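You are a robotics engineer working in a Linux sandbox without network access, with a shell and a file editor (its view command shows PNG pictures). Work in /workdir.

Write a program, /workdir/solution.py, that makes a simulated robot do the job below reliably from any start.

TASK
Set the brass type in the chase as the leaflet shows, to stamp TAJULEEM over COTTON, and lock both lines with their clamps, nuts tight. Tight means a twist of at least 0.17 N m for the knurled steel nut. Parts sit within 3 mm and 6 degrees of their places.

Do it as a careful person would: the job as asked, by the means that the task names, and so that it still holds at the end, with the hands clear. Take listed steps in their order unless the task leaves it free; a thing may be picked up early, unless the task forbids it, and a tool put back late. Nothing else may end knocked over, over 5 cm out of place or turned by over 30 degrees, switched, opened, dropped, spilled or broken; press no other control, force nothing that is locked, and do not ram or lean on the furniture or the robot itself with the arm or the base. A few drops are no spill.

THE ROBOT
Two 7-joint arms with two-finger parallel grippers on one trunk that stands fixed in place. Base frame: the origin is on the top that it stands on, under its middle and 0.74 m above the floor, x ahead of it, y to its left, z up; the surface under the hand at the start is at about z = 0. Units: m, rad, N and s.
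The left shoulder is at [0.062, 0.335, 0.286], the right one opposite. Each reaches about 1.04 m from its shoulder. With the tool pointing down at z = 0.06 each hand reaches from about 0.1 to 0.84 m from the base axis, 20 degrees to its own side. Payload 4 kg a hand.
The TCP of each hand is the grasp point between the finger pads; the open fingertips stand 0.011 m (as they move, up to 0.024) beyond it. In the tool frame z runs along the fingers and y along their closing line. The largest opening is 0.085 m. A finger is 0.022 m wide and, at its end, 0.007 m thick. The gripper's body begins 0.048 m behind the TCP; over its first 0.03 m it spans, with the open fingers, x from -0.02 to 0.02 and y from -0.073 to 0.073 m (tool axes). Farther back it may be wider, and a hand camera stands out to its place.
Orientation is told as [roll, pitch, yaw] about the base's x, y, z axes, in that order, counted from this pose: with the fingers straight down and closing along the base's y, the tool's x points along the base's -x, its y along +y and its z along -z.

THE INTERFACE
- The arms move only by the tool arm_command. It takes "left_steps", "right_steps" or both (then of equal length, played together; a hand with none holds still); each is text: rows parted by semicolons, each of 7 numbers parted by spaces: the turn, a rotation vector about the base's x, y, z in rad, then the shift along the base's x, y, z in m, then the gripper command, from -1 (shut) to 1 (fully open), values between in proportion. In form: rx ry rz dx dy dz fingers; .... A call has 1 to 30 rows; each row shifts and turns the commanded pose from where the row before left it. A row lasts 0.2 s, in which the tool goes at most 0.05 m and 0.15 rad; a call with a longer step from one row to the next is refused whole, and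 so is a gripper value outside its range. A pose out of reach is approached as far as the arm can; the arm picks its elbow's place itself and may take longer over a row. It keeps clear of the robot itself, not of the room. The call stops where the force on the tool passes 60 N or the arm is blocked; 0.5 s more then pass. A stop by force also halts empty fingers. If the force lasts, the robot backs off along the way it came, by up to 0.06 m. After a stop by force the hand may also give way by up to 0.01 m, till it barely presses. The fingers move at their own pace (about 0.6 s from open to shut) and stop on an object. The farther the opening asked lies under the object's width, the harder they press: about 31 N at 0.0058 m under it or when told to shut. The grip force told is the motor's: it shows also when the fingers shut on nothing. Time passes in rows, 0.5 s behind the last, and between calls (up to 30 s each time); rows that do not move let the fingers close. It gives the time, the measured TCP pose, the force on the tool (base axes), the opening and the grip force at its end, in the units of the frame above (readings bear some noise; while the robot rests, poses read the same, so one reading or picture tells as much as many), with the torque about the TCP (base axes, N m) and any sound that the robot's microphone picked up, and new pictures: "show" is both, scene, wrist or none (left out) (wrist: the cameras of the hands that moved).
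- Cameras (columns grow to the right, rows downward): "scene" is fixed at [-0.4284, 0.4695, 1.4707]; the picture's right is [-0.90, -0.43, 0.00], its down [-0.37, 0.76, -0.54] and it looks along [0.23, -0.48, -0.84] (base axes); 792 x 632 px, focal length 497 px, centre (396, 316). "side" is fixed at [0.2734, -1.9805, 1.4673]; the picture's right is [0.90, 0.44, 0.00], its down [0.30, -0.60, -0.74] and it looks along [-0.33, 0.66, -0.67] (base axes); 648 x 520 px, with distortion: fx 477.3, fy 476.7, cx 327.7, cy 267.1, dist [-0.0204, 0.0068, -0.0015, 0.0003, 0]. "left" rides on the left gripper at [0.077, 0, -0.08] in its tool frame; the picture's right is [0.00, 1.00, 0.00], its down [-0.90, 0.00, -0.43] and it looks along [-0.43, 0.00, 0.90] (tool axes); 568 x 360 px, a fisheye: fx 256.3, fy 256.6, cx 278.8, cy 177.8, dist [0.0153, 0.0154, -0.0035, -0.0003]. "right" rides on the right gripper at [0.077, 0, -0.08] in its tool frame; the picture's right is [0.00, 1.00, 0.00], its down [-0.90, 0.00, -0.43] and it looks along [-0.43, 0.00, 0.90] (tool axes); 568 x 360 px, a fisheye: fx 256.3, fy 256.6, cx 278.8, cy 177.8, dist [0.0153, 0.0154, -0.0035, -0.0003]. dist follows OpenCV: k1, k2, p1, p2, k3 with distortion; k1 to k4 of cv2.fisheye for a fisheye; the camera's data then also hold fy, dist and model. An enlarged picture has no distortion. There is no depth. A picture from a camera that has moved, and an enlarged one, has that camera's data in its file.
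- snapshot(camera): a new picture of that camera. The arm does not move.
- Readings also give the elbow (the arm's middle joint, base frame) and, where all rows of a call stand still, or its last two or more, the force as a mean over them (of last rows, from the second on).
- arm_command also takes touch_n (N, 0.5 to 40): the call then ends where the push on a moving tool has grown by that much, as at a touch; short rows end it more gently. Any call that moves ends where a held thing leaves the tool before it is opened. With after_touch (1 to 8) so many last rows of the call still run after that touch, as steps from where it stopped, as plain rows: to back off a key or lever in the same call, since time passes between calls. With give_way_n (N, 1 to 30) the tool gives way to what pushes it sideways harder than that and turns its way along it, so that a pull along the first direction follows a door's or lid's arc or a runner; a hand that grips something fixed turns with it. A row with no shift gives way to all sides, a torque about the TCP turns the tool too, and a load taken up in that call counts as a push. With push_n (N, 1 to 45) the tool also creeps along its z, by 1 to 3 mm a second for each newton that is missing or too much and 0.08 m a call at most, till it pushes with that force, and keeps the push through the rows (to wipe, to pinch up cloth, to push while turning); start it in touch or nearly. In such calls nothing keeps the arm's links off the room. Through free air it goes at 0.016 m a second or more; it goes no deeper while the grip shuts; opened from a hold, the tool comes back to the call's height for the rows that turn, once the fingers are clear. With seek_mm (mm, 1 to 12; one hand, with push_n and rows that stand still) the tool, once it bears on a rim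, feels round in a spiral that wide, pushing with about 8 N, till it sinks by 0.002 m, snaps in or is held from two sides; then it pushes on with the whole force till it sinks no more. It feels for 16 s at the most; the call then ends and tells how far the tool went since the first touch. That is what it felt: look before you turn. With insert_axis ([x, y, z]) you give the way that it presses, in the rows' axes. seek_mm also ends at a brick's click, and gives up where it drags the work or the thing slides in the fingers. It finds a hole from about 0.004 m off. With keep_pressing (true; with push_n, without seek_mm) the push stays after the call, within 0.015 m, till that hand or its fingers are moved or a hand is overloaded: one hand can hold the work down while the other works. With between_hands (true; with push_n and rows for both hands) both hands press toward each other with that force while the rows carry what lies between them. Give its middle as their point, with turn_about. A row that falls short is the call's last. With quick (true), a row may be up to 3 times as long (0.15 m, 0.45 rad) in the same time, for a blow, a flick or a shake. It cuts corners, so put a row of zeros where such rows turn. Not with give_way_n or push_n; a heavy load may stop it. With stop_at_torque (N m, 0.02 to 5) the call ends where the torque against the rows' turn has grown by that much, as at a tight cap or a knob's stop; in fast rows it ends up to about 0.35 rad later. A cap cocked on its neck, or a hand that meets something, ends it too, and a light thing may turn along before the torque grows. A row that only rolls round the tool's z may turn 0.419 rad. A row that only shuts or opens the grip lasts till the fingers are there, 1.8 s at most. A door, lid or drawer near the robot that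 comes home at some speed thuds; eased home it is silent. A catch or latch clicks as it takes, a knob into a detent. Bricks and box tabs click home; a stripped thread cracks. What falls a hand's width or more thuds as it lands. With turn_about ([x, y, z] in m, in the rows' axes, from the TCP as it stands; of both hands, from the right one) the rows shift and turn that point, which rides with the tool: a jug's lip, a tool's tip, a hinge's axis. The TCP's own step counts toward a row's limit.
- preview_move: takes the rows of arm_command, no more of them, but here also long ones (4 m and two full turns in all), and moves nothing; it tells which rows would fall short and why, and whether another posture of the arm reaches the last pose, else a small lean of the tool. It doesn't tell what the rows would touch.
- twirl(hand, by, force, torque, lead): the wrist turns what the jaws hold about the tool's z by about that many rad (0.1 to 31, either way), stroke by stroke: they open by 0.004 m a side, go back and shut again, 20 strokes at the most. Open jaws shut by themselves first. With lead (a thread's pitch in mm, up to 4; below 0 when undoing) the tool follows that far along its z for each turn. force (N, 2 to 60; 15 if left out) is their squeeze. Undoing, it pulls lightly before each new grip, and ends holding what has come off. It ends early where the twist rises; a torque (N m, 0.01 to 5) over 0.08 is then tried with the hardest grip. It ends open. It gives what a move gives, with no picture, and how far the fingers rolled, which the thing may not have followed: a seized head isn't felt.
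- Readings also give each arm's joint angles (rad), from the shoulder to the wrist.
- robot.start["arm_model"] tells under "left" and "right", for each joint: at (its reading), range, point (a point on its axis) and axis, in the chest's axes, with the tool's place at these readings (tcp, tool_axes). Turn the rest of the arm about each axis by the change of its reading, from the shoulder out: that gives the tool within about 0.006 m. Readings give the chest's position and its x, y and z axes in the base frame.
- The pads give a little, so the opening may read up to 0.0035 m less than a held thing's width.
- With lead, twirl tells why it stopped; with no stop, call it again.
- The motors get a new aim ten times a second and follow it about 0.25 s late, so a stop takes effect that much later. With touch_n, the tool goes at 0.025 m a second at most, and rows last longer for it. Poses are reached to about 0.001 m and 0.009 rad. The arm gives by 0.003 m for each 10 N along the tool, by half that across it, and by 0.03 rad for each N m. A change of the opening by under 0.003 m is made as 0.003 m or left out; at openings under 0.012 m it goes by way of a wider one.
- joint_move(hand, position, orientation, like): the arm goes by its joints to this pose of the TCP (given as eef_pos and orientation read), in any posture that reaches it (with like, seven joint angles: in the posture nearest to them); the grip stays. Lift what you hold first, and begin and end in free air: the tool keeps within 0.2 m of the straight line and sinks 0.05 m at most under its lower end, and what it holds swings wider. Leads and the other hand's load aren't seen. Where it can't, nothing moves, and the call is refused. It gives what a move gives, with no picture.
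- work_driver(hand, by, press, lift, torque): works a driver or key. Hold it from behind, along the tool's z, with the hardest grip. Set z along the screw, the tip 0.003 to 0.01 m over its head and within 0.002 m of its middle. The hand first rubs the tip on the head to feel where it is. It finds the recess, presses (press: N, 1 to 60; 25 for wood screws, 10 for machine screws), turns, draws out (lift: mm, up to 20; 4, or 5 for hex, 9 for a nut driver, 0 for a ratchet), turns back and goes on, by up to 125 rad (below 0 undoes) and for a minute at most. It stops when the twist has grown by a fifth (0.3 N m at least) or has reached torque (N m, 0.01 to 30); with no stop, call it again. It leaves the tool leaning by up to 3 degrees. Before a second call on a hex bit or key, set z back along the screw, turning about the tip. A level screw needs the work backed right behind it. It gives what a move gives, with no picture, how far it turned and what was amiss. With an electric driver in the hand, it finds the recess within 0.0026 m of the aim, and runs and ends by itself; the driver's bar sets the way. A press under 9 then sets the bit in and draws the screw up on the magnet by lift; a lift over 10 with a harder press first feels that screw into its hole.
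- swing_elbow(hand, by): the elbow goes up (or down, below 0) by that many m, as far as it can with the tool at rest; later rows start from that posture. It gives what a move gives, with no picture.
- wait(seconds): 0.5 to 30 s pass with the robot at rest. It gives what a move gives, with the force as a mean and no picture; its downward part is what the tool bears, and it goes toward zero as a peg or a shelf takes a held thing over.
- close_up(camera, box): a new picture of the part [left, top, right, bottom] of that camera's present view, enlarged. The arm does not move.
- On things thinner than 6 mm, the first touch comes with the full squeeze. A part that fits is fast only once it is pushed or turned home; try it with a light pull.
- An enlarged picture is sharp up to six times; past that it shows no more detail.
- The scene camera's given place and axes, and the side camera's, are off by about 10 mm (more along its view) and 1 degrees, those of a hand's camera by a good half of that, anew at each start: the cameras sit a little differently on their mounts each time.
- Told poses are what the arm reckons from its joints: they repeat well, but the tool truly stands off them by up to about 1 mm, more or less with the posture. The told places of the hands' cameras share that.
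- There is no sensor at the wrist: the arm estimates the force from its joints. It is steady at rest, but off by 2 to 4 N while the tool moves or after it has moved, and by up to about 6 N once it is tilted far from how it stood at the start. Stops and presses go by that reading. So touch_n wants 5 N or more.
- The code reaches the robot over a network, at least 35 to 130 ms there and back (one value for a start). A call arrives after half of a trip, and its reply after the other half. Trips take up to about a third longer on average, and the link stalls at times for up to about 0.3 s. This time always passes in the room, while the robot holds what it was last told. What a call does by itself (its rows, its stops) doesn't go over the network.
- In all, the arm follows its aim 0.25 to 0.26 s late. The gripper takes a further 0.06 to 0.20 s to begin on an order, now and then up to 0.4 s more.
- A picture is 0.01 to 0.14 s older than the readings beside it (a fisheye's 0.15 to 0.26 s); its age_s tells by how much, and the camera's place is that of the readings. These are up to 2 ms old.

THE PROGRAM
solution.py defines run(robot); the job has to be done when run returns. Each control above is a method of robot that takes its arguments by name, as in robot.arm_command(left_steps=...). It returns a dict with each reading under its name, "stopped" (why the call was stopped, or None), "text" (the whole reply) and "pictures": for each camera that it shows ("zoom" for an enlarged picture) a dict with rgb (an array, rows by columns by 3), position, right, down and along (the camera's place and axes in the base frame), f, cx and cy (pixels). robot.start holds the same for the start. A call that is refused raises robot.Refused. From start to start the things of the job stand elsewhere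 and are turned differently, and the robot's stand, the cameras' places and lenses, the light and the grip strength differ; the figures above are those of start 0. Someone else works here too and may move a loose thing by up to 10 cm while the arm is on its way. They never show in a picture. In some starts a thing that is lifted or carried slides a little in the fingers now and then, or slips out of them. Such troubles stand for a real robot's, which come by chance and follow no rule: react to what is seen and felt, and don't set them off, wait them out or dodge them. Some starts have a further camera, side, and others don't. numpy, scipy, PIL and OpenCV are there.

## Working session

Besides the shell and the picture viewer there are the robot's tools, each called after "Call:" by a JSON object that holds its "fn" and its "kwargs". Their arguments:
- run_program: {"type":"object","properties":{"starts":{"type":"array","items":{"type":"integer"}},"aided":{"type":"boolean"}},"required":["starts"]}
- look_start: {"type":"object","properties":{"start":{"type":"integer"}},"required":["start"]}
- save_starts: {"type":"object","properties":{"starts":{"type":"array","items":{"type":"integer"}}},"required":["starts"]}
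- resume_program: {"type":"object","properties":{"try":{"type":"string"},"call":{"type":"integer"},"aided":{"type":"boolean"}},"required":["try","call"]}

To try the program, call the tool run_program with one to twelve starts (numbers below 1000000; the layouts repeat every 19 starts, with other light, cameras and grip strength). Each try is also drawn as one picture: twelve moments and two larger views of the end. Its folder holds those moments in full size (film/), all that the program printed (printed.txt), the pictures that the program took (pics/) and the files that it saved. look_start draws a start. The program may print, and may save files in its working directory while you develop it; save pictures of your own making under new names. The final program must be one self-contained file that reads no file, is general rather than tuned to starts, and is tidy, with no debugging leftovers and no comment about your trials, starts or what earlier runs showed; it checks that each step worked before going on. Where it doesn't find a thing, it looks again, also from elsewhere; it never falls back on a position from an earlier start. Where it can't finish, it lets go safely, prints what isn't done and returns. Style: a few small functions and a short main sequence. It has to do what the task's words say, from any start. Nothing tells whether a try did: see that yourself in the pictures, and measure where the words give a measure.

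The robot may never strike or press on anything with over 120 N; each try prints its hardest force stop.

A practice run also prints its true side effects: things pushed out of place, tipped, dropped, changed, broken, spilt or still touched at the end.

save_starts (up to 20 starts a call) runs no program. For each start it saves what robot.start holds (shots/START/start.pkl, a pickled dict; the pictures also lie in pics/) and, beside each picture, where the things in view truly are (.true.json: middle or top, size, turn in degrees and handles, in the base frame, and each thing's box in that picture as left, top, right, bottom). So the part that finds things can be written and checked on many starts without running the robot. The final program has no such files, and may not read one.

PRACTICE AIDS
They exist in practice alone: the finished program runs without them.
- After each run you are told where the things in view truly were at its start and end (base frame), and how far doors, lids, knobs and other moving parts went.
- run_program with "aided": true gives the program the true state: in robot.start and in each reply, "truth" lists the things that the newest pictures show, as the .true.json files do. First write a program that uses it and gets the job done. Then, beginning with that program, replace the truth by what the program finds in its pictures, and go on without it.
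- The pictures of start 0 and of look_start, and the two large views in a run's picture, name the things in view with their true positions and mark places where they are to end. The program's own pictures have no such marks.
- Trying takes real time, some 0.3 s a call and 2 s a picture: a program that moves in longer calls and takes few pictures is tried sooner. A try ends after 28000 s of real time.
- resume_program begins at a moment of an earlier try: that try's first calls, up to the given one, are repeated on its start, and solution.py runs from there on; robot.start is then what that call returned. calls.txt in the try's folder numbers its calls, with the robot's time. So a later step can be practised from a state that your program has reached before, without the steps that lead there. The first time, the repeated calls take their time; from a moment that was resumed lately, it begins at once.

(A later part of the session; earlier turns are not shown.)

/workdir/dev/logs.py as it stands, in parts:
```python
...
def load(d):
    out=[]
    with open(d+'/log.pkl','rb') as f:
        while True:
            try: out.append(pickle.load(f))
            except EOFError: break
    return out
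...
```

View /workdir/m1.png

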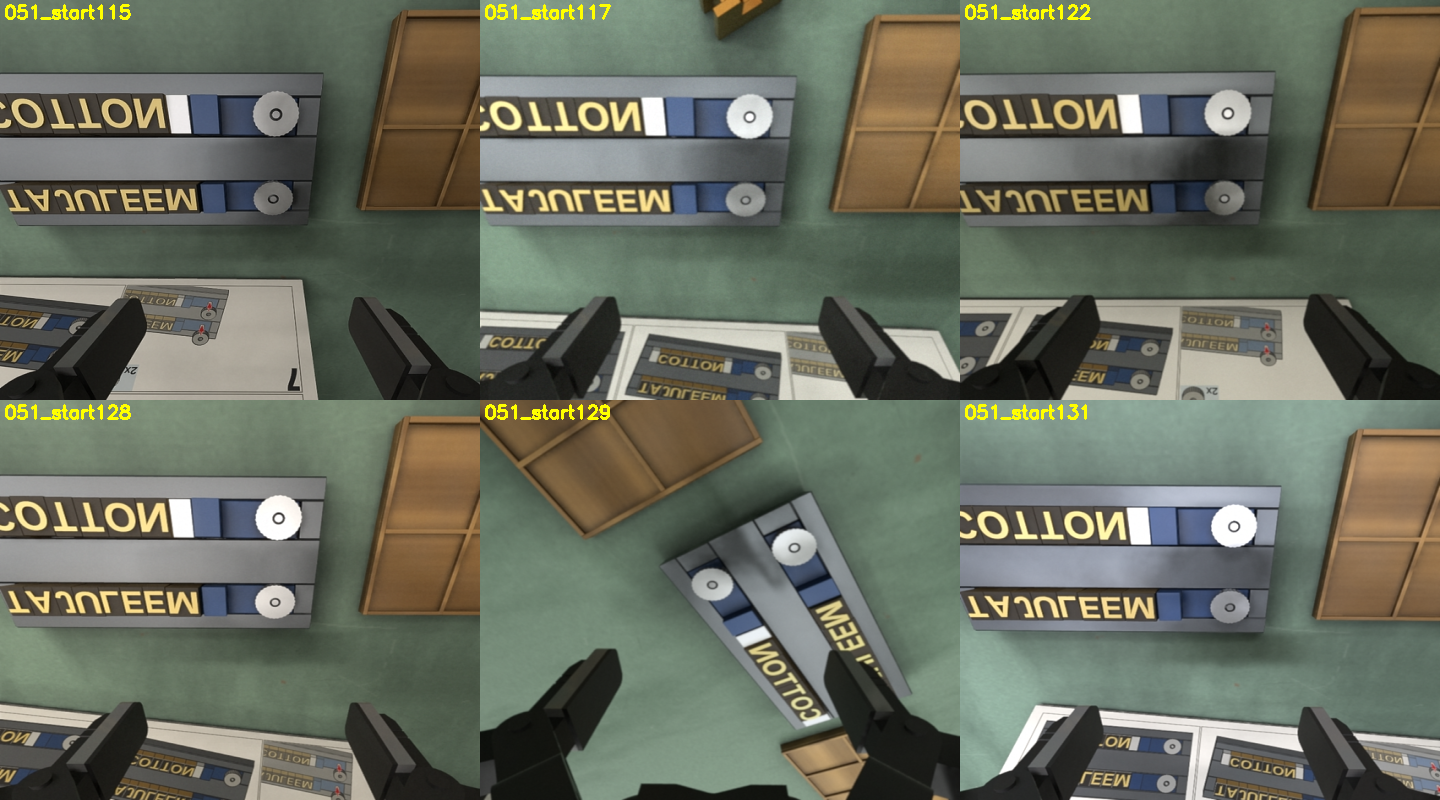

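```bash
cd /workdir && grep -h "swung" runs/051_start115/printed.txt | tr '\n' ';'; echo; python3 - <<'EOF'
import pickle,numpy as np
for run,a,b in [('051_start115',676,694),('051_start129',496,508)]:
    f=open('/workdir/runs/'+run+'/log.pkl','rb'); pickle.load(f); n=0; print(run)
    while n<b:
        name,kw,r=pickle.load(f)
        if name=='note': continue
        n+=1
        if n>=a and isinstance(r,dict) and name!='close_up' and name!='snapshot': print(' ',n,name[:5],len(kw.get('left_steps','').split(';')),r['left_eef_pos'],r['left_orientation'],r['left_elbow'],r['left_joint angles'])
EOF
```

```text
swung 43 0.13 0.268 0.33;swung 535 0.114 0.262 0.285;swung 686 0.167 0.238 0.21;swung 690 0.054 0.054 0.094;
051_start115
  676 arm_c 2 [0.3253, 0.0314, 0.0458] [0.004, 0.0, -3.138] [0.1119, 0.0401, 0.5861] [1.421, 0.764, 0.864, 2.03, -0.871, 0.761, -0.014]
  677 arm_c 2 [0.3255, 0.0313, 0.0454] [0.002, 0.002, -3.138] [0.112, 0.0389, 0.5861] [1.421, 0.766, 0.862, 2.032, -0.871, 0.759, -0.014]
  678 arm_c 2 [0.3255, 0.0313, 0.0454] [0.002, 0.002, -3.138] [0.112, 0.0389, 0.5861] [1.421, 0.766, 0.862, 2.032, -0.871, 0.759, -0.014]
  679 arm_c 1 [0.3255, 0.0313, 0.0453] [0.002, 0.002, -3.138] [0.112, 0.0389, 0.5861] [1.421, 0.766, 0.862, 2.032, -0.871, 0.759, -0.014]
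  680 arm_c 3 [0.3255, 0.0319, 0.0806] [0.002, 0.002, -3.14] [0.0969, 0.0581, 0.605] [1.464, 0.698, 0.93, 2.007, -0.773, 0.833, -0.089]
  683 arm_c 17 [0.1752, 0.1007, 0.1045] [0.0, 0.0, -1.572] [-0.0831, 0.0791, 0.5921] [2.129, 0.74, 1.574, 2.423, -0.944, 0.984, -1.47]
  686 swing 1 [0.1754, 0.0998, 0.1044] [-0.002, 0.002, -1.572] [0.0651, 0.2061, 0.6881] [1.583, 0.29, 0.592, 2.403, -0.328, 0.52, -2.293]
  687 arm_c 5 [0.3178, 0.1388, 0.263] [0.204, 0.094, -2.004] [0.0672, 0.3529, 0.706] [1.557, -0.065, 0.74, 2.086, 0.251, 0.96, -2.073]
  688 arm_c 2 [0.3738, 0.1638, 0.3251] [0.262, 0.174, -2.166] [0.0682, 0.383, 0.7028] [1.573, -0.138, 0.826, 1.939, 0.349, 1.08, -1.824]
  689 arm_c 2 [0.4246, 0.1897, 0.3836] [0.274, 0.299, -2.341] [0.0661, 0.3903, 0.702] [1.548, -0.154, 0.876, 1.78, 0.405, 1.168, -1.524]
  690 swing 1 [0.4246, 0.1898, 0.3835] [0.274, 0.3, -2.339] [0.0661, 0.3903, 0.702] [1.546, -0.154, 0.873, 1.782, 0.408, 1.168, -1.531]
  691 arm_c 2 [0.4339, 0.1954, 0.394] [0.271, 0.339, -2.372] [0.067, 0.3889, 0.702] [1.555, -0.152, 0.887, 1.758, 0.433, 1.178, -1.484]
  692 arm_c 2 [0.4855, 0.1642, 0.4122] [0.27, 0.329, -2.37] [0.0729, 0.2878, 0.7039] [1.47, 0.091, 1.059, 1.557, 0.127, 1.166, -1.182]
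  693 arm_c 2 [0.4855, 0.1641, 0.451] [0.274, 0.33, -2.372] [0.0742, 0.289, 0.704] [1.454, 0.087, 1.049, 1.435, 0.12, 1.283, -1.157]
  694 joint 1 [0.5814, 0.3358, 0.6599] [0.003, 0.794, -3.14] [0.098, 0.332, 0.7051] [0.098, 0.087, 0.15, 0.906, -0.049, 1.358, 0.035]
051_start129
  496 arm_c 9 [0.0834, 0.0787, 0.1037] [0.0, 0.001, -2.613] [0.078, 0.2231, 0.692] [1.456, 0.26, -0.021, 2.403, 0.014, 0.478, -2.018]
  499 arm_c 4 [0.143, 0.0339, 0.0857] [0.0, 0.001, -2.613] [0.1098, 0.1759, 0.6741] [1.288, 0.396, -0.009, 2.265, 0.01, 0.48, -1.833]
  502 arm_c 6 [0.3125, 0.1013, 0.2763] [0.094, 0.241, -2.774] [0.065, 0.333, 0.7068] [1.063, -0.003, 0.147, 2.002, 0.243, 0.993, -1.388]
  503 arm_c 2 [0.3701, 0.1279, 0.3347] [0.103, 0.33, -2.831] [0.0548, 0.3469, 0.706] [0.99, -0.044, 0.206, 1.871, 0.284, 1.082, -1.18]
  504 arm_c 2 [0.4244, 0.1644, 0.3953] [0.116, 0.419, -2.876] [0.047, 0.357, 0.7061] [0.915, -0.073, 0.283, 1.735, 0.295, 1.134, -0.949]
  505 arm_c 2 [0.4734, 0.2054, 0.4564] [0.101, 0.506, -2.93] [0.045, 0.3551, 0.7061] [0.845, -0.073, 0.367, 1.576, 0.276, 1.18, -0.705]
  506 arm_c 2 [0.5152, 0.2495, 0.5207] [0.083, 0.599, -2.99] [0.05, 0.349, 0.7062] [0.775, -0.056, 0.461, 1.396, 0.211, 1.22, -0.447]
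  507 arm_c 2 [0.5484, 0.2947, 0.5889] [0.053, 0.7, -3.06] [0.0609, 0.338, 0.707] [0.691, -0.017, 0.562, 1.199, 0.094, 1.262, -0.185]
  508 arm_c 2 [0.5811, 0.3346, 0.6603] [-0.002, 0.794, 3.14] [0.0981, 0.3151, 0.7049] [0.538, 0.087, 0.674, 0.92, -0.136, 1.363, 0.086]
```

```bash
cd /workdir && sed -n '/^== 5 /,/^== 7 /p' runs/051_start117/printed.txt | grep -v "^sits\|^aim\|^  floor\|^  slid" | cut -c1-140
```

```text
== 5 E call 198 cpu 36
examined block [ 0.412 -0.325  0.01 ] 0.77 -> ('E', np.float64(0.78))
shift False [0.439 0.038 0.003]
take right 2.85 seen 0.87 [ 0.2 -0.5  0.2]
gripped 21.3 20.8 [ 0.0001  0.0005 -0.0003]
examined E [0.442 0.036 0.013] 1.0 -> ('E', np.float64(0.9))
take right 1.11 seen 0.9 [0.5 1.2 0.2]
gripped 20.8 20.8 [-0.0001 -0.0006 -0.0003]
== 6 E call 256 cpu 41
examined block [0.254 0.146 0.01 ] 0.76 -> ('T', np.float64(0.84))
examined block [0.475 0.016 0.014] 0.75 -> ('M', np.float64(0.88))
examined block [ 0.246 -0.54   0.014] 0.69 -> None
examined M [ 0.476 -0.001  0.015] 0.95 -> ('M', np.float64(0.9))
examined O [ 0.094 -0.433  0.015] 0.95 -> ('O', np.float64(0.81))
examined N [ 0.422 -0.542  0.015] 0.95 -> ('N', np.float64(0.88))
examined T [ 0.307 -0.498  0.015] 0.93 -> ('T', np.float64(0.86))
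examined O [0.438 0.164 0.015] 0.93 -> ('O', np.float64(0.86))
examined C [ 0.238 -0.092  0.015] 0.91 -> ('C', np.float64(0.86))
examined block [0.474 0.016 0.014] 0.76 -> ('M', np.float64(0.91))
examined block [ 0.246 -0.54   0.014] 0.68 -> None
swung 382 0.14 0.161 0.188
examined O [ 0.093 -0.434  0.015] 0.94 -> ('O', np.float64(0.84))
examined T [ 0.306 -0.496  0.015] 0.94 -> ('T', np.float64(0.9))
examined O [0.435 0.163 0.015] 0.93 -> ('O', np.float64(0.86))
examined N [ 0.422 -0.543  0.015] 0.93 -> ('N', np.float64(0.91))
examined C [ 0.239 -0.092  0.015] 0.91 -> ('C', np.float64(0.85))
examined block [ 0.246 -0.541  0.014] 0.76 -> None
examined block [ 0.104 -0.445  0.014] 0.73 -> ('O', np.float64(0.87))
examined block [ 0.558 -0.26   0.014] 0.72 -> None
examined block [ 0.211 -0.595  0.014] 0.7 -> None
examined block [ 0.236 -0.526  0.014] 0.69 -> None
examined block [ 0.31  -0.637  0.014] 0.67 -> None
examined block [ 0.552 -0.092  0.014] 0.67 -> None
examined block [ 0.211 -0.54   0.014] 0.67 -> None
located E (np.float64(0.34), array([-21.9, -48.8,  40. ]), array([-0.1 , -0.68, -0.73]))
located E (np.float64(0.47), array([ 419.2, -137.6,    9.7]), array([-0.63, -0.78, -0.02]))
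  close 0.37 [ 419.8 -137.5    8.4] [0.59 0.01 0.81]
shift False [ 0.26  -0.041  0.003]
take right 1.92 seen 0.33 [ 0.2 -0.3 -0.5]
gripped 18.7 20.8 [ 0.0004 -0.0011 -0.0007]
examined E [ 0.262 -0.044  0.013] 1.0 -> None
examined M [ 0.476 -0.001  0.015] 0.95 -> ('M', np.float64(0.89))
examined T [ 0.231 -0.48   0.015] 0.95 -> ('T', np.float64(0.92))
examined O [ 0.093 -0.433  0.015] 0.94 -> ('O', np.float64(0.82))
examined N [ 0.422 -0.541  0.015] 0.94 -> ('N', np.float64(0.91))
examined C [ 0.24  -0.091  0.015] 0.94 -> ('C', np.float64(0.86))
examined O [0.437 0.164 0.015] 0.93 -> ('O', np.float64(0.83))
examined block [ 0.243 -0.468  0.014] 0.81 -> ('T', np.float64(0.9))
examined block [0.475 0.016 0.014] 0.75 -> ('M', np.float64(0.91))
examined block [ 0.272 -0.063  0.01 ] 0.73 -> None
examined block [ 0.246 -0.592  0.014] 0.69 -> None
swung 629 0.141 0.164 0.188
examined T [ 0.23  -0.482  0.015] 0.95 -> ('T', np.float64(0.91))
examined O [ 0.092 -0.434  0.015] 0.94 -> ('O', np.float64(0.84))
examined N [ 0.422 -0.543  0.015] 0.93 -> ('N', np.float64(0.92))
examined O [0.435 0.163 0.015] 0.93 -> ('O', np.float64(0.83))
examined C [ 0.238 -0.091  0.015] 0.92 -> ('C', np.float64(0.84))
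examined block [ 0.255 -0.032  0.014] 0.69 -> None
examined block [ 0.287 -0.06   0.014] 0.67 -> None
examined block [ 0.31  -0.638  0.014] 0.66 -> None
located E (np.float64(0.33), array([-60.7,  45.9,  23.5]), array([-0.58, -0.69, -0.44]))
located E (np.float64(0.46), array([-72.8, -91.2,   6.9]), array([-0.35, -0.94, -0.02]))
  close 0.41 [-73.3 -91.    7. ] [ 0.36 -0.04  0.93]
shift False [0.239 0.078 0.003]
take right 1.55 seen 0.1 [ 0.6 -0.3  0. ]
Trying again: the E is no longer where it was
chase now 0.71 [-0.5 -0.3] 0.1
located E (np.float64(0.34), array([ 21.6, -48.6,  39.8]), array([-0.1 , -0.8 , -0.59]))
examined E [ 0.161 -0.316  0.015] 0.91 -> ('E', np.float64(0.87))
shift False [ 0.262 -0.124  0.001]
take left 2.45 seen 0.87 [ 0.7 -0.5  0.3]
gripped 13.2 13.0 [ 0.0003  0.0002 -0.0006]
examined E [ 0.262 -0.124  0.012] 1.0 -> ('E', np.float64(0.87))
take left 0.89 seen 0.89 [ 0.2 -0.1  0.3]
gripped 20.8 20.8 [-0.0001 -0.0002 -0.0001]
== 7 M call 822 cpu 246
```

```bash
cd /workdir; ls; ls dev src; wc -l src/*.py; cat src/g_search.py
```

```text
__pycache__
dev
m1.png
m2.png
pics
runs
shots
solution.py
src
start0
dev:
brief.sh
build.sh
calls.py
clamptest.py
collect.py
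core.py
core_old.py
data.py
dragtest.py
dragtest2.py
drops.py
e1.py
e2.py
e3.py
e4.py
e5.py
ed.py
ends.py
exp1.py
exp2.py
exp3.py
exp4.py
exp5.py
fallen.py
final.sh
final_v1.py
glyphs.pkl
glyphs2.pkl
guardtest.py
joints.py
logger.py
logs.py
lt.py
meas.py
mont.py
nuttest.py
refine.py
rolltest.py
short.sh
src_v2
state.py
story.py
swingtest.py
t1.py
t10.py
t11.py
t12.py
t13.py
t14.py
t15.py
t16.py
t17.py
t18.py
t19.py
t2.py
t20.py
t21.py
t22.py
t23.py
t24.py
t25.py
t26.py
t27.py
t28.py
t29.py
t3.py
t30.py
t31.py
t32.py
t33.py
t34.py
t35.py
t36.py
t37.py
t38.py
t39.py
t4.py
t40.py
t41.py
t42.py
t43.py
t44.py
t45.py
t46.py
t47.py
t48.py
t49.py
t5.py
t6.py
t7.py
t8.py
t9.py
try1.py

src:
a_base.py
b_shapes.py
c_arm.py
d_view.py
e_fit.py
e_parts.py
e_qfallen.py
f_room.py
g_search.py
h_handle.py
z_main.py
   74 src/a_base.py
  161 src/b_shapes.py
  203 src/c_arm.py
   81 src/d_view.py
   63 src/e_fit.py
  159 src/e_parts.py
  111 src/e_qfallen.py
  170 src/f_room.py
  231 src/g_search.py
  439 src/h_handle.py
  148 src/z_main.py
 1840 total


# ---------------------------------------------------------------- finding the chase

def chases_in(view):
    """Rough poses of the chase: a grey oblong of its size and edges, with bench on both sides and a tray at an end."""
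    points = plan_points(frame([0.35, 0, RAILS * MM]), 0.45, 0.8, 2 * MM)
    grey = cv2.morphologyEx(np.uint8(view.material_at(points) == STEEL), cv2.MORPH_CLOSE, np.ones((3, 3)))
    grey = cv2.morphologyEx(grey, cv2.MORPH_OPEN, np.ones((15, 15)))
    for outline in cv2.findContours(grey, cv2.RETR_EXTERNAL, cv2.CHAIN_APPROX_SIMPLE)[0]:
        (x, y), size, angle = cv2.minAreaRect(outline)
        if (np.abs(2 * MM * np.sort(size)[::-1] - CHASE.size[:2]) < [0.022, 0.018]).all():
            pose = frame([*points[round(y), round(x), :2], BENCH_TOP], np.radians(angle + 90 * np.argmax(size)) * EZ)
            beside = view.material_at(moved(pose, grid(np.linspace(-0.08, 0.08, 5), [-0.07, 0.07], [0])))
            ends = view.material_at(moved(pose, grid([-0.2, -0.17, 0.17, 0.2], [-0.03, 0, 0.03], [TRAY_WALL])))
            print('candidate', pose[:2, 3].round(3), np.mean(beside == BENCH), np.mean(ends == WOOD).round(2), round(chase_seen(view, pose)[1], 2))  # DEV
            if np.mean(beside == BENCH) > 0.5 and np.mean(ends == WOOD) > 0.2 and chase_seen(view, pose)[1] > 0.1:
                yield pose


def find_chase(room):
    """Looks for the chase and the leaflet behind it, turning the raised hands until both show in full."""
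    views, poses = [], []
    for roll in (None, 0, 1.6, -1.6, 2.8, -2.8):
        for arm in room.arms:
            if roll is not None:
                lift = np.clip(0.4 - arm.pose[2, 3], 0, 0.1) * EZ
                arm.follow([frame(s * lift) @ arm.pose @ frame(turn=s * (roll - arm.roll) * EZ) for s in (0.5, 1)])
            views.append(arm.view())
            poses += [pose @ frame(turn=turn * EZ) for pose in chases_in(views[-1]) for turn in (0, np.pi)]
        score, room.leaflet, room.middle = max(((*find_leaflet(pose, views), pose) for pose in poses),
                                               key=lambda found: found[0], default=(0, None, None))
        print('leaflet', roll, round(score, 2), score and (inv(room.middle) @ room.leaflet)[:2, 3].round(3))  # DEV
        if score > 0.92:
            return
    if score < 0.7:
        raise Stuck('the chase was not found')


def find_leaflet(middle, views):
    """Finds the leaflet by its foot, a long straight border of the bench's green behind the chase."""
    step, found = 0.005, []
    x, y = np.meshgrid(np.arange(-49, 50) * step, np.arange(-4, 5) * step)
    pattern = np.where(np.abs(x) < LEAFLET[0], np.sign(y), -1.0 * (y < 0.011)).astype(np.float32)
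    for yaw in np.radians(np.arange(-16, 17, 2)):
        plane = middle @ frame([0, 0.15, 0.02], yaw * EZ)
        points = plan_points(plane, 0.55, 0.13, step)
        materials = np.array([view.material_at(points) for view in views])
        covered = np.where((materials == BENCH).any(0), -1, (materials != UNSEEN).any(0)).astype(np.float32)
        _, score, _, (column, row) = cv2.minMaxLoc(cv2.matchTemplate(covered, pattern, cv2.TM_CCORR))
        found.append((score / np.abs(pattern).sum(), frame(points[row + 4, column + 49], yaw_of(plane) * EZ)))
    return max(found, key=lambda pair: pair[0])


def calibrate(room, arm):
    """Finds how the hand's camera sits on its mount, and where the chase is, from pictures all round it."""
    start = room.middle if room.chase is None else room.chase
    bearing = np.arctan2(*(start[:3, 3] - arm.shoulder)[1::-1])
    views = []
    for yaw, side, lean, distance in [(0.9, 0, 0, 0.19), (2, 1, 0, 0.27), (3.1, 0, 0.6, 0.24), (4.2, -1, 0, 0.22),
                                      (5.3, 0, 0.3, 0.2)]:
        turn = (frame(turn=(bearing + yaw) * EZ) @ frame(turn=-lean * EY) @ DOWN)[:3, :3]
        sight = along(turn @ [-0.22, 0.45 * side, 1])
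        views.append(room.look(moved(start, [0, 0, RAILS * MM]), distance, 0.125, arms=[arm],
                               cost=lambda rays, poses: sight(rays, poses) + 2 * norm(poses[:, :3, :3] - turn, axis=(1, 2))))
    views = [view for view in views if view]

    def placed(x, view):
        return view.pose @ frame(x[:3], x[3:6]) @ inv(view.pose) @ start @ frame([x[6], x[7], 0], x[8] * EZ)

    if len(views) < 3:
        return False
    blurs = np.repeat([8, 6, 4, 3, 2, 1.4, 1, 0.6, 0.4, 0.3], 2)
    x = align(CHASE, views, placed, np.repeat([0.006, 0.012, 0.01, 0.05], [3, 3, 2, 1]), blurs)
    arm.camera_fix = arm.camera_fix @ inv(frame(x[:3], x[3:6]))
    poses = [start @ frame([x[6], x[7], 0], (x[8] + turn) * EZ) for turn in (0, np.pi)]
    fits = [np.mean([chase_seen(view, pose)[1] for view in views]) for pose in poses]
    print(arm.name, 'calibration', np.round(fits, 3), (x[:3] / MM).round(1), np.degrees(x[3:6]).round(2))  # DEV
    if max(fits) > 0.4 and room.chase is None:
        room.chase = poses[np.argmax(fits)]
    return max(fits) > 0.4


def chase_seen(view, chase, covers=()):
    """Where one view takes the chase to be, and how well it fits there."""
    def placed(x, _):
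        return chase @ frame(x[:3], x[3:])

    spread = np.repeat([1.5 * MM, 0.004], 3)
    pose = placed(align(CHASE, [view], placed, spread, (1.5, 1.5, 1, 1, 0.6, 0.4, 0.3, 0.25), covers), view)
    return pose, edge_share(view, pose, CHASE, covers)


def chase_nearby(view, chase):
    """The pose, a little way from the given one, in which the chase's edges best meet those in a picture."""
    maps, shifts = [edge_maps(view.image)], grid(*[np.arange(-20, 21) * 1.5 * MM] * 2, [0])
    poses = [chase @ frame(turn=yaw * EZ) for yaw in np.radians(np.arange(-12, 13))]
    support = np.array([edge_support([view], maps, CHASE, pose, shifts) for pose in poses])
    which, best = np.unravel_index(support.argmax(), support.shape)
    return frame(shifts[best]) @ poses[which]


def follow_chase(room):
    """Measures the chase anew if it has been pushed."""
    view = room.look(room.chase[:3, 3], 0.28, 0.14, along(-EZ))
    if view:
        rough = chase_nearby(view, room.chase)
        seen, fit = chase_seen(view, rough, room.covers(rough))
        seen = frame([*seen[:2, 3], BENCH_TOP], yaw_of(seen) * EZ)
        print('chase now', round(fit, 2), ((inv(room.chase) @ seen)[:2, 3] / MM).round(1), np.degrees(yaw_of(inv(room.chase) @ seen)).round(1))  # DEV
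        if fit > 0.3 and not near(seen, room.chase, 2.5 * MM, 0.01):
            room.chase = seen


# ---------------------------------------------------------------- searching the bench

NEIGHBOUR = 0.39    # beyond this, along the chase, brass that bears no letter belongs to other work
# Where to look from above, in the chase's frame: first nowhere, then all over the bench, then farther out.
SEARCHES = [((), ()), ((0.39, 0.13, -0.13, -0.39), (-0.19, 0.07)), ((-0.48, -0.25, 0, 0.25, 0.45), (-0.3, -0.07, 0.15))]


def survey(room, middles):
    """Notes all the parts that show from high above some points."""
    for middle in middles:
        view = room.look(middle, HIGH, 0.18, along(-EZ))
        if view:
            found = spot(view, middle, 0.27, room.wanted(), room.solids(room.chase))
            room.sightings = distinct(room.sightings + [part for part in found if belongs(room, part)])


def belongs(room, part):
    x, y, _ = moved(inv(room.middle), part.middle)
    return abs(x) < 0.58 and -0.42 < y < 0.32 and room.clearance(frame(part.middle + 0.03 * EZ)[None] @ DOWN) > -0.06


def tiles(room, xs, ys):
    points = moved(room.middle, np.reshape([(x, y, 0) for k, x in enumerate(xs) for y in ys[::(-1) ** k]], (-1, 3)))
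    return np.maximum(points, [0.14, -9, -9])


def examine(room, sighting, slant):
    """A close look at a thing from about above and from aside; a fallen sort is read from all sides."""
    point, radius, faces = sighting.middle, 0.028 + sighting.shape.size[0] / 2, room.wanted()[sighting.shape.material]
    top = room.look(point, LOOK, radius, along([*slant * room.chance.uniform(-1, 1, 2), -1]))
    if top is None:
        return None
    wide = [top.arm.view()]
    guess = guesses(top, point, faces, 20 * MM)[0]
    if guess.score < 0.5:
        return None
    second = room.look(guess.middle, LOOK, radius, aside(top, guess.middle), [top.arm])
    part = second and identify([top, second], guess.middle, faces)
    if not part or part.score < SURE:
        return None
    wide.append(top.arm.view())
    if part.name == 'block':
        looks = (room.look(part.middle, LOOK, radius, along(-plane[:3, 2] - EZ, 4)) for plane in sides(part))
        part = next(filter(None, (read_sides(part, view, faces) for view in looks if view)), part)
    part.views += wide
    return part


def look_by_chase(room, point, distance, radius, sight):
    """An enlarged picture of a point, whose camera's place is set right by the chase, if that shows."""
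    wide = room.look(point, distance, 0.125, along(room.chase[:3, :3] @ sight, 4))
    if wide is None:
        return None
    seen, fit = chase_seen(wide, room.chase, room.covers(room.chase))
    view = wide.arm.view(point, radius) if radius < 0.125 else wide
    if fit > 0.25:
        view.told = room.chase @ inv(seen) @ view.told
    return view


def looks_round(room, point, distance, radius):
    sights = [(0, 0, -1), (0.45, 0.3, -1), (-0.45, 0.3, -1)]
    return list(filter(None, (look_by_chase(room, point, distance, radius, sight) for sight in sights)))


def find_fallen(room, shape, middle, half_x, half_y):
    """Finds a part that lies any way up within some distance of a point, by its edges."""
    plane, known = frame([*middle[:2], 0.025], turn_of(room.chase)), room.solids(room.chase)
    far = looks_round(room, plane[:3, 3], 0.33, 0.125)
    rough = far and locate(plain_shape(shape), far, known, plan_points(plane, half_x, half_y, 0.8 * MM).reshape(-1, 3))
    print('located', shape.name, rough and (round(rough.score, 2), (moved(inv(room.chase), rough.middle) / MM).round(1), rough.pose[2, :3].round(2)))  # DEV
    close = rough and rough.score > 0.35 and looks_round(room, rough.middle, LOOK, 0.02 + shape.size[0] / 2)
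    if not close:
        return None
    turns = grid([0, 1, 2, 3], [0, 2]) * np.pi / 2 if shape.material == BRASS else [(0, 0)]
    poses = [frame(rough.middle, turn_of(rough.pose)) @ frame(turn=a * EX) @ frame(turn=b * EZ) @ frame(-shape.middle)
             for a, b in turns]
    part = max((fitted(Part(shape.faces[0], pose), close, covers=known, on_bench=False, shake=0.3 * MM) for pose in poses),
               key=lambda part: part.score)
    print('  close', round(part.score, 2), (moved(inv(room.chase), part.middle) / MM).round(1), part.pose[2, :3].round(2))  # DEV
    room.robot.note('fallen', room.robot.n, shape.name, shape.size, part.pose, part.score)  # DEV
    part.views, part.fallen = close + far + [close[-1].arm.view()], True
    return part if part.score > (0.3 if shape.name == 'nut' else 0.36) else None


def find(room, name):
    """Finds a loose part, or else a fallen sort that can't be read; searches the bench anew if need be."""
    shape = SHAPES[name]
    for xs, ys in SEARCHES:
        survey(room, tiles(room, xs, ys))
        examined, unread, unclear = [], [], []
        while True:
            left = [part for part in room.sightings if part.shape.material == shape.material
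                    and (part.name in (name, 'block') or xs and not part.views)
                    and all(norm(part.middle - place) > 8 * MM for place in examined)]
            if not left:
                break
            sighting = min(left, key=lambda part: part.rank() + (part.name != name))
            room.sightings.remove(sighting)
            part = examine(room, sighting, slant=0.3 if xs else 0)
            examined += [thing.middle for thing in (sighting, part) if thing]
            print('examined', sighting.name, sighting.middle.round(3), round(sighting.score, 2), '->', part and (part.name, round(part.score, 2)))  # DEV
            if part is None:
                unclear.append(sighting)
                survey(room, [sighting.middle] if sighting.name == name and sighting.score > 0.8 else [])
            elif part.name == name:
                return part
            else:
                room.sightings.append(part)
                unread += [part] * bool(part.name == 'block' and moved(inv(room.chase), part.middle)[0] < NEIGHBOUR)
        if unread:
            return unread[0]
    places = [(room.chase[:3, 3], 0.11, 0.06)] + [(part.middle, 0.03, 0.03) for part in sorted(unclear, key=Part.rank)[:6]]
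    part = next(filter(None, (find_fallen(room, shape, *place) for place in places)), None)
    if part is None:
        raise Stuck(f'no {name} was found')
    return part
```

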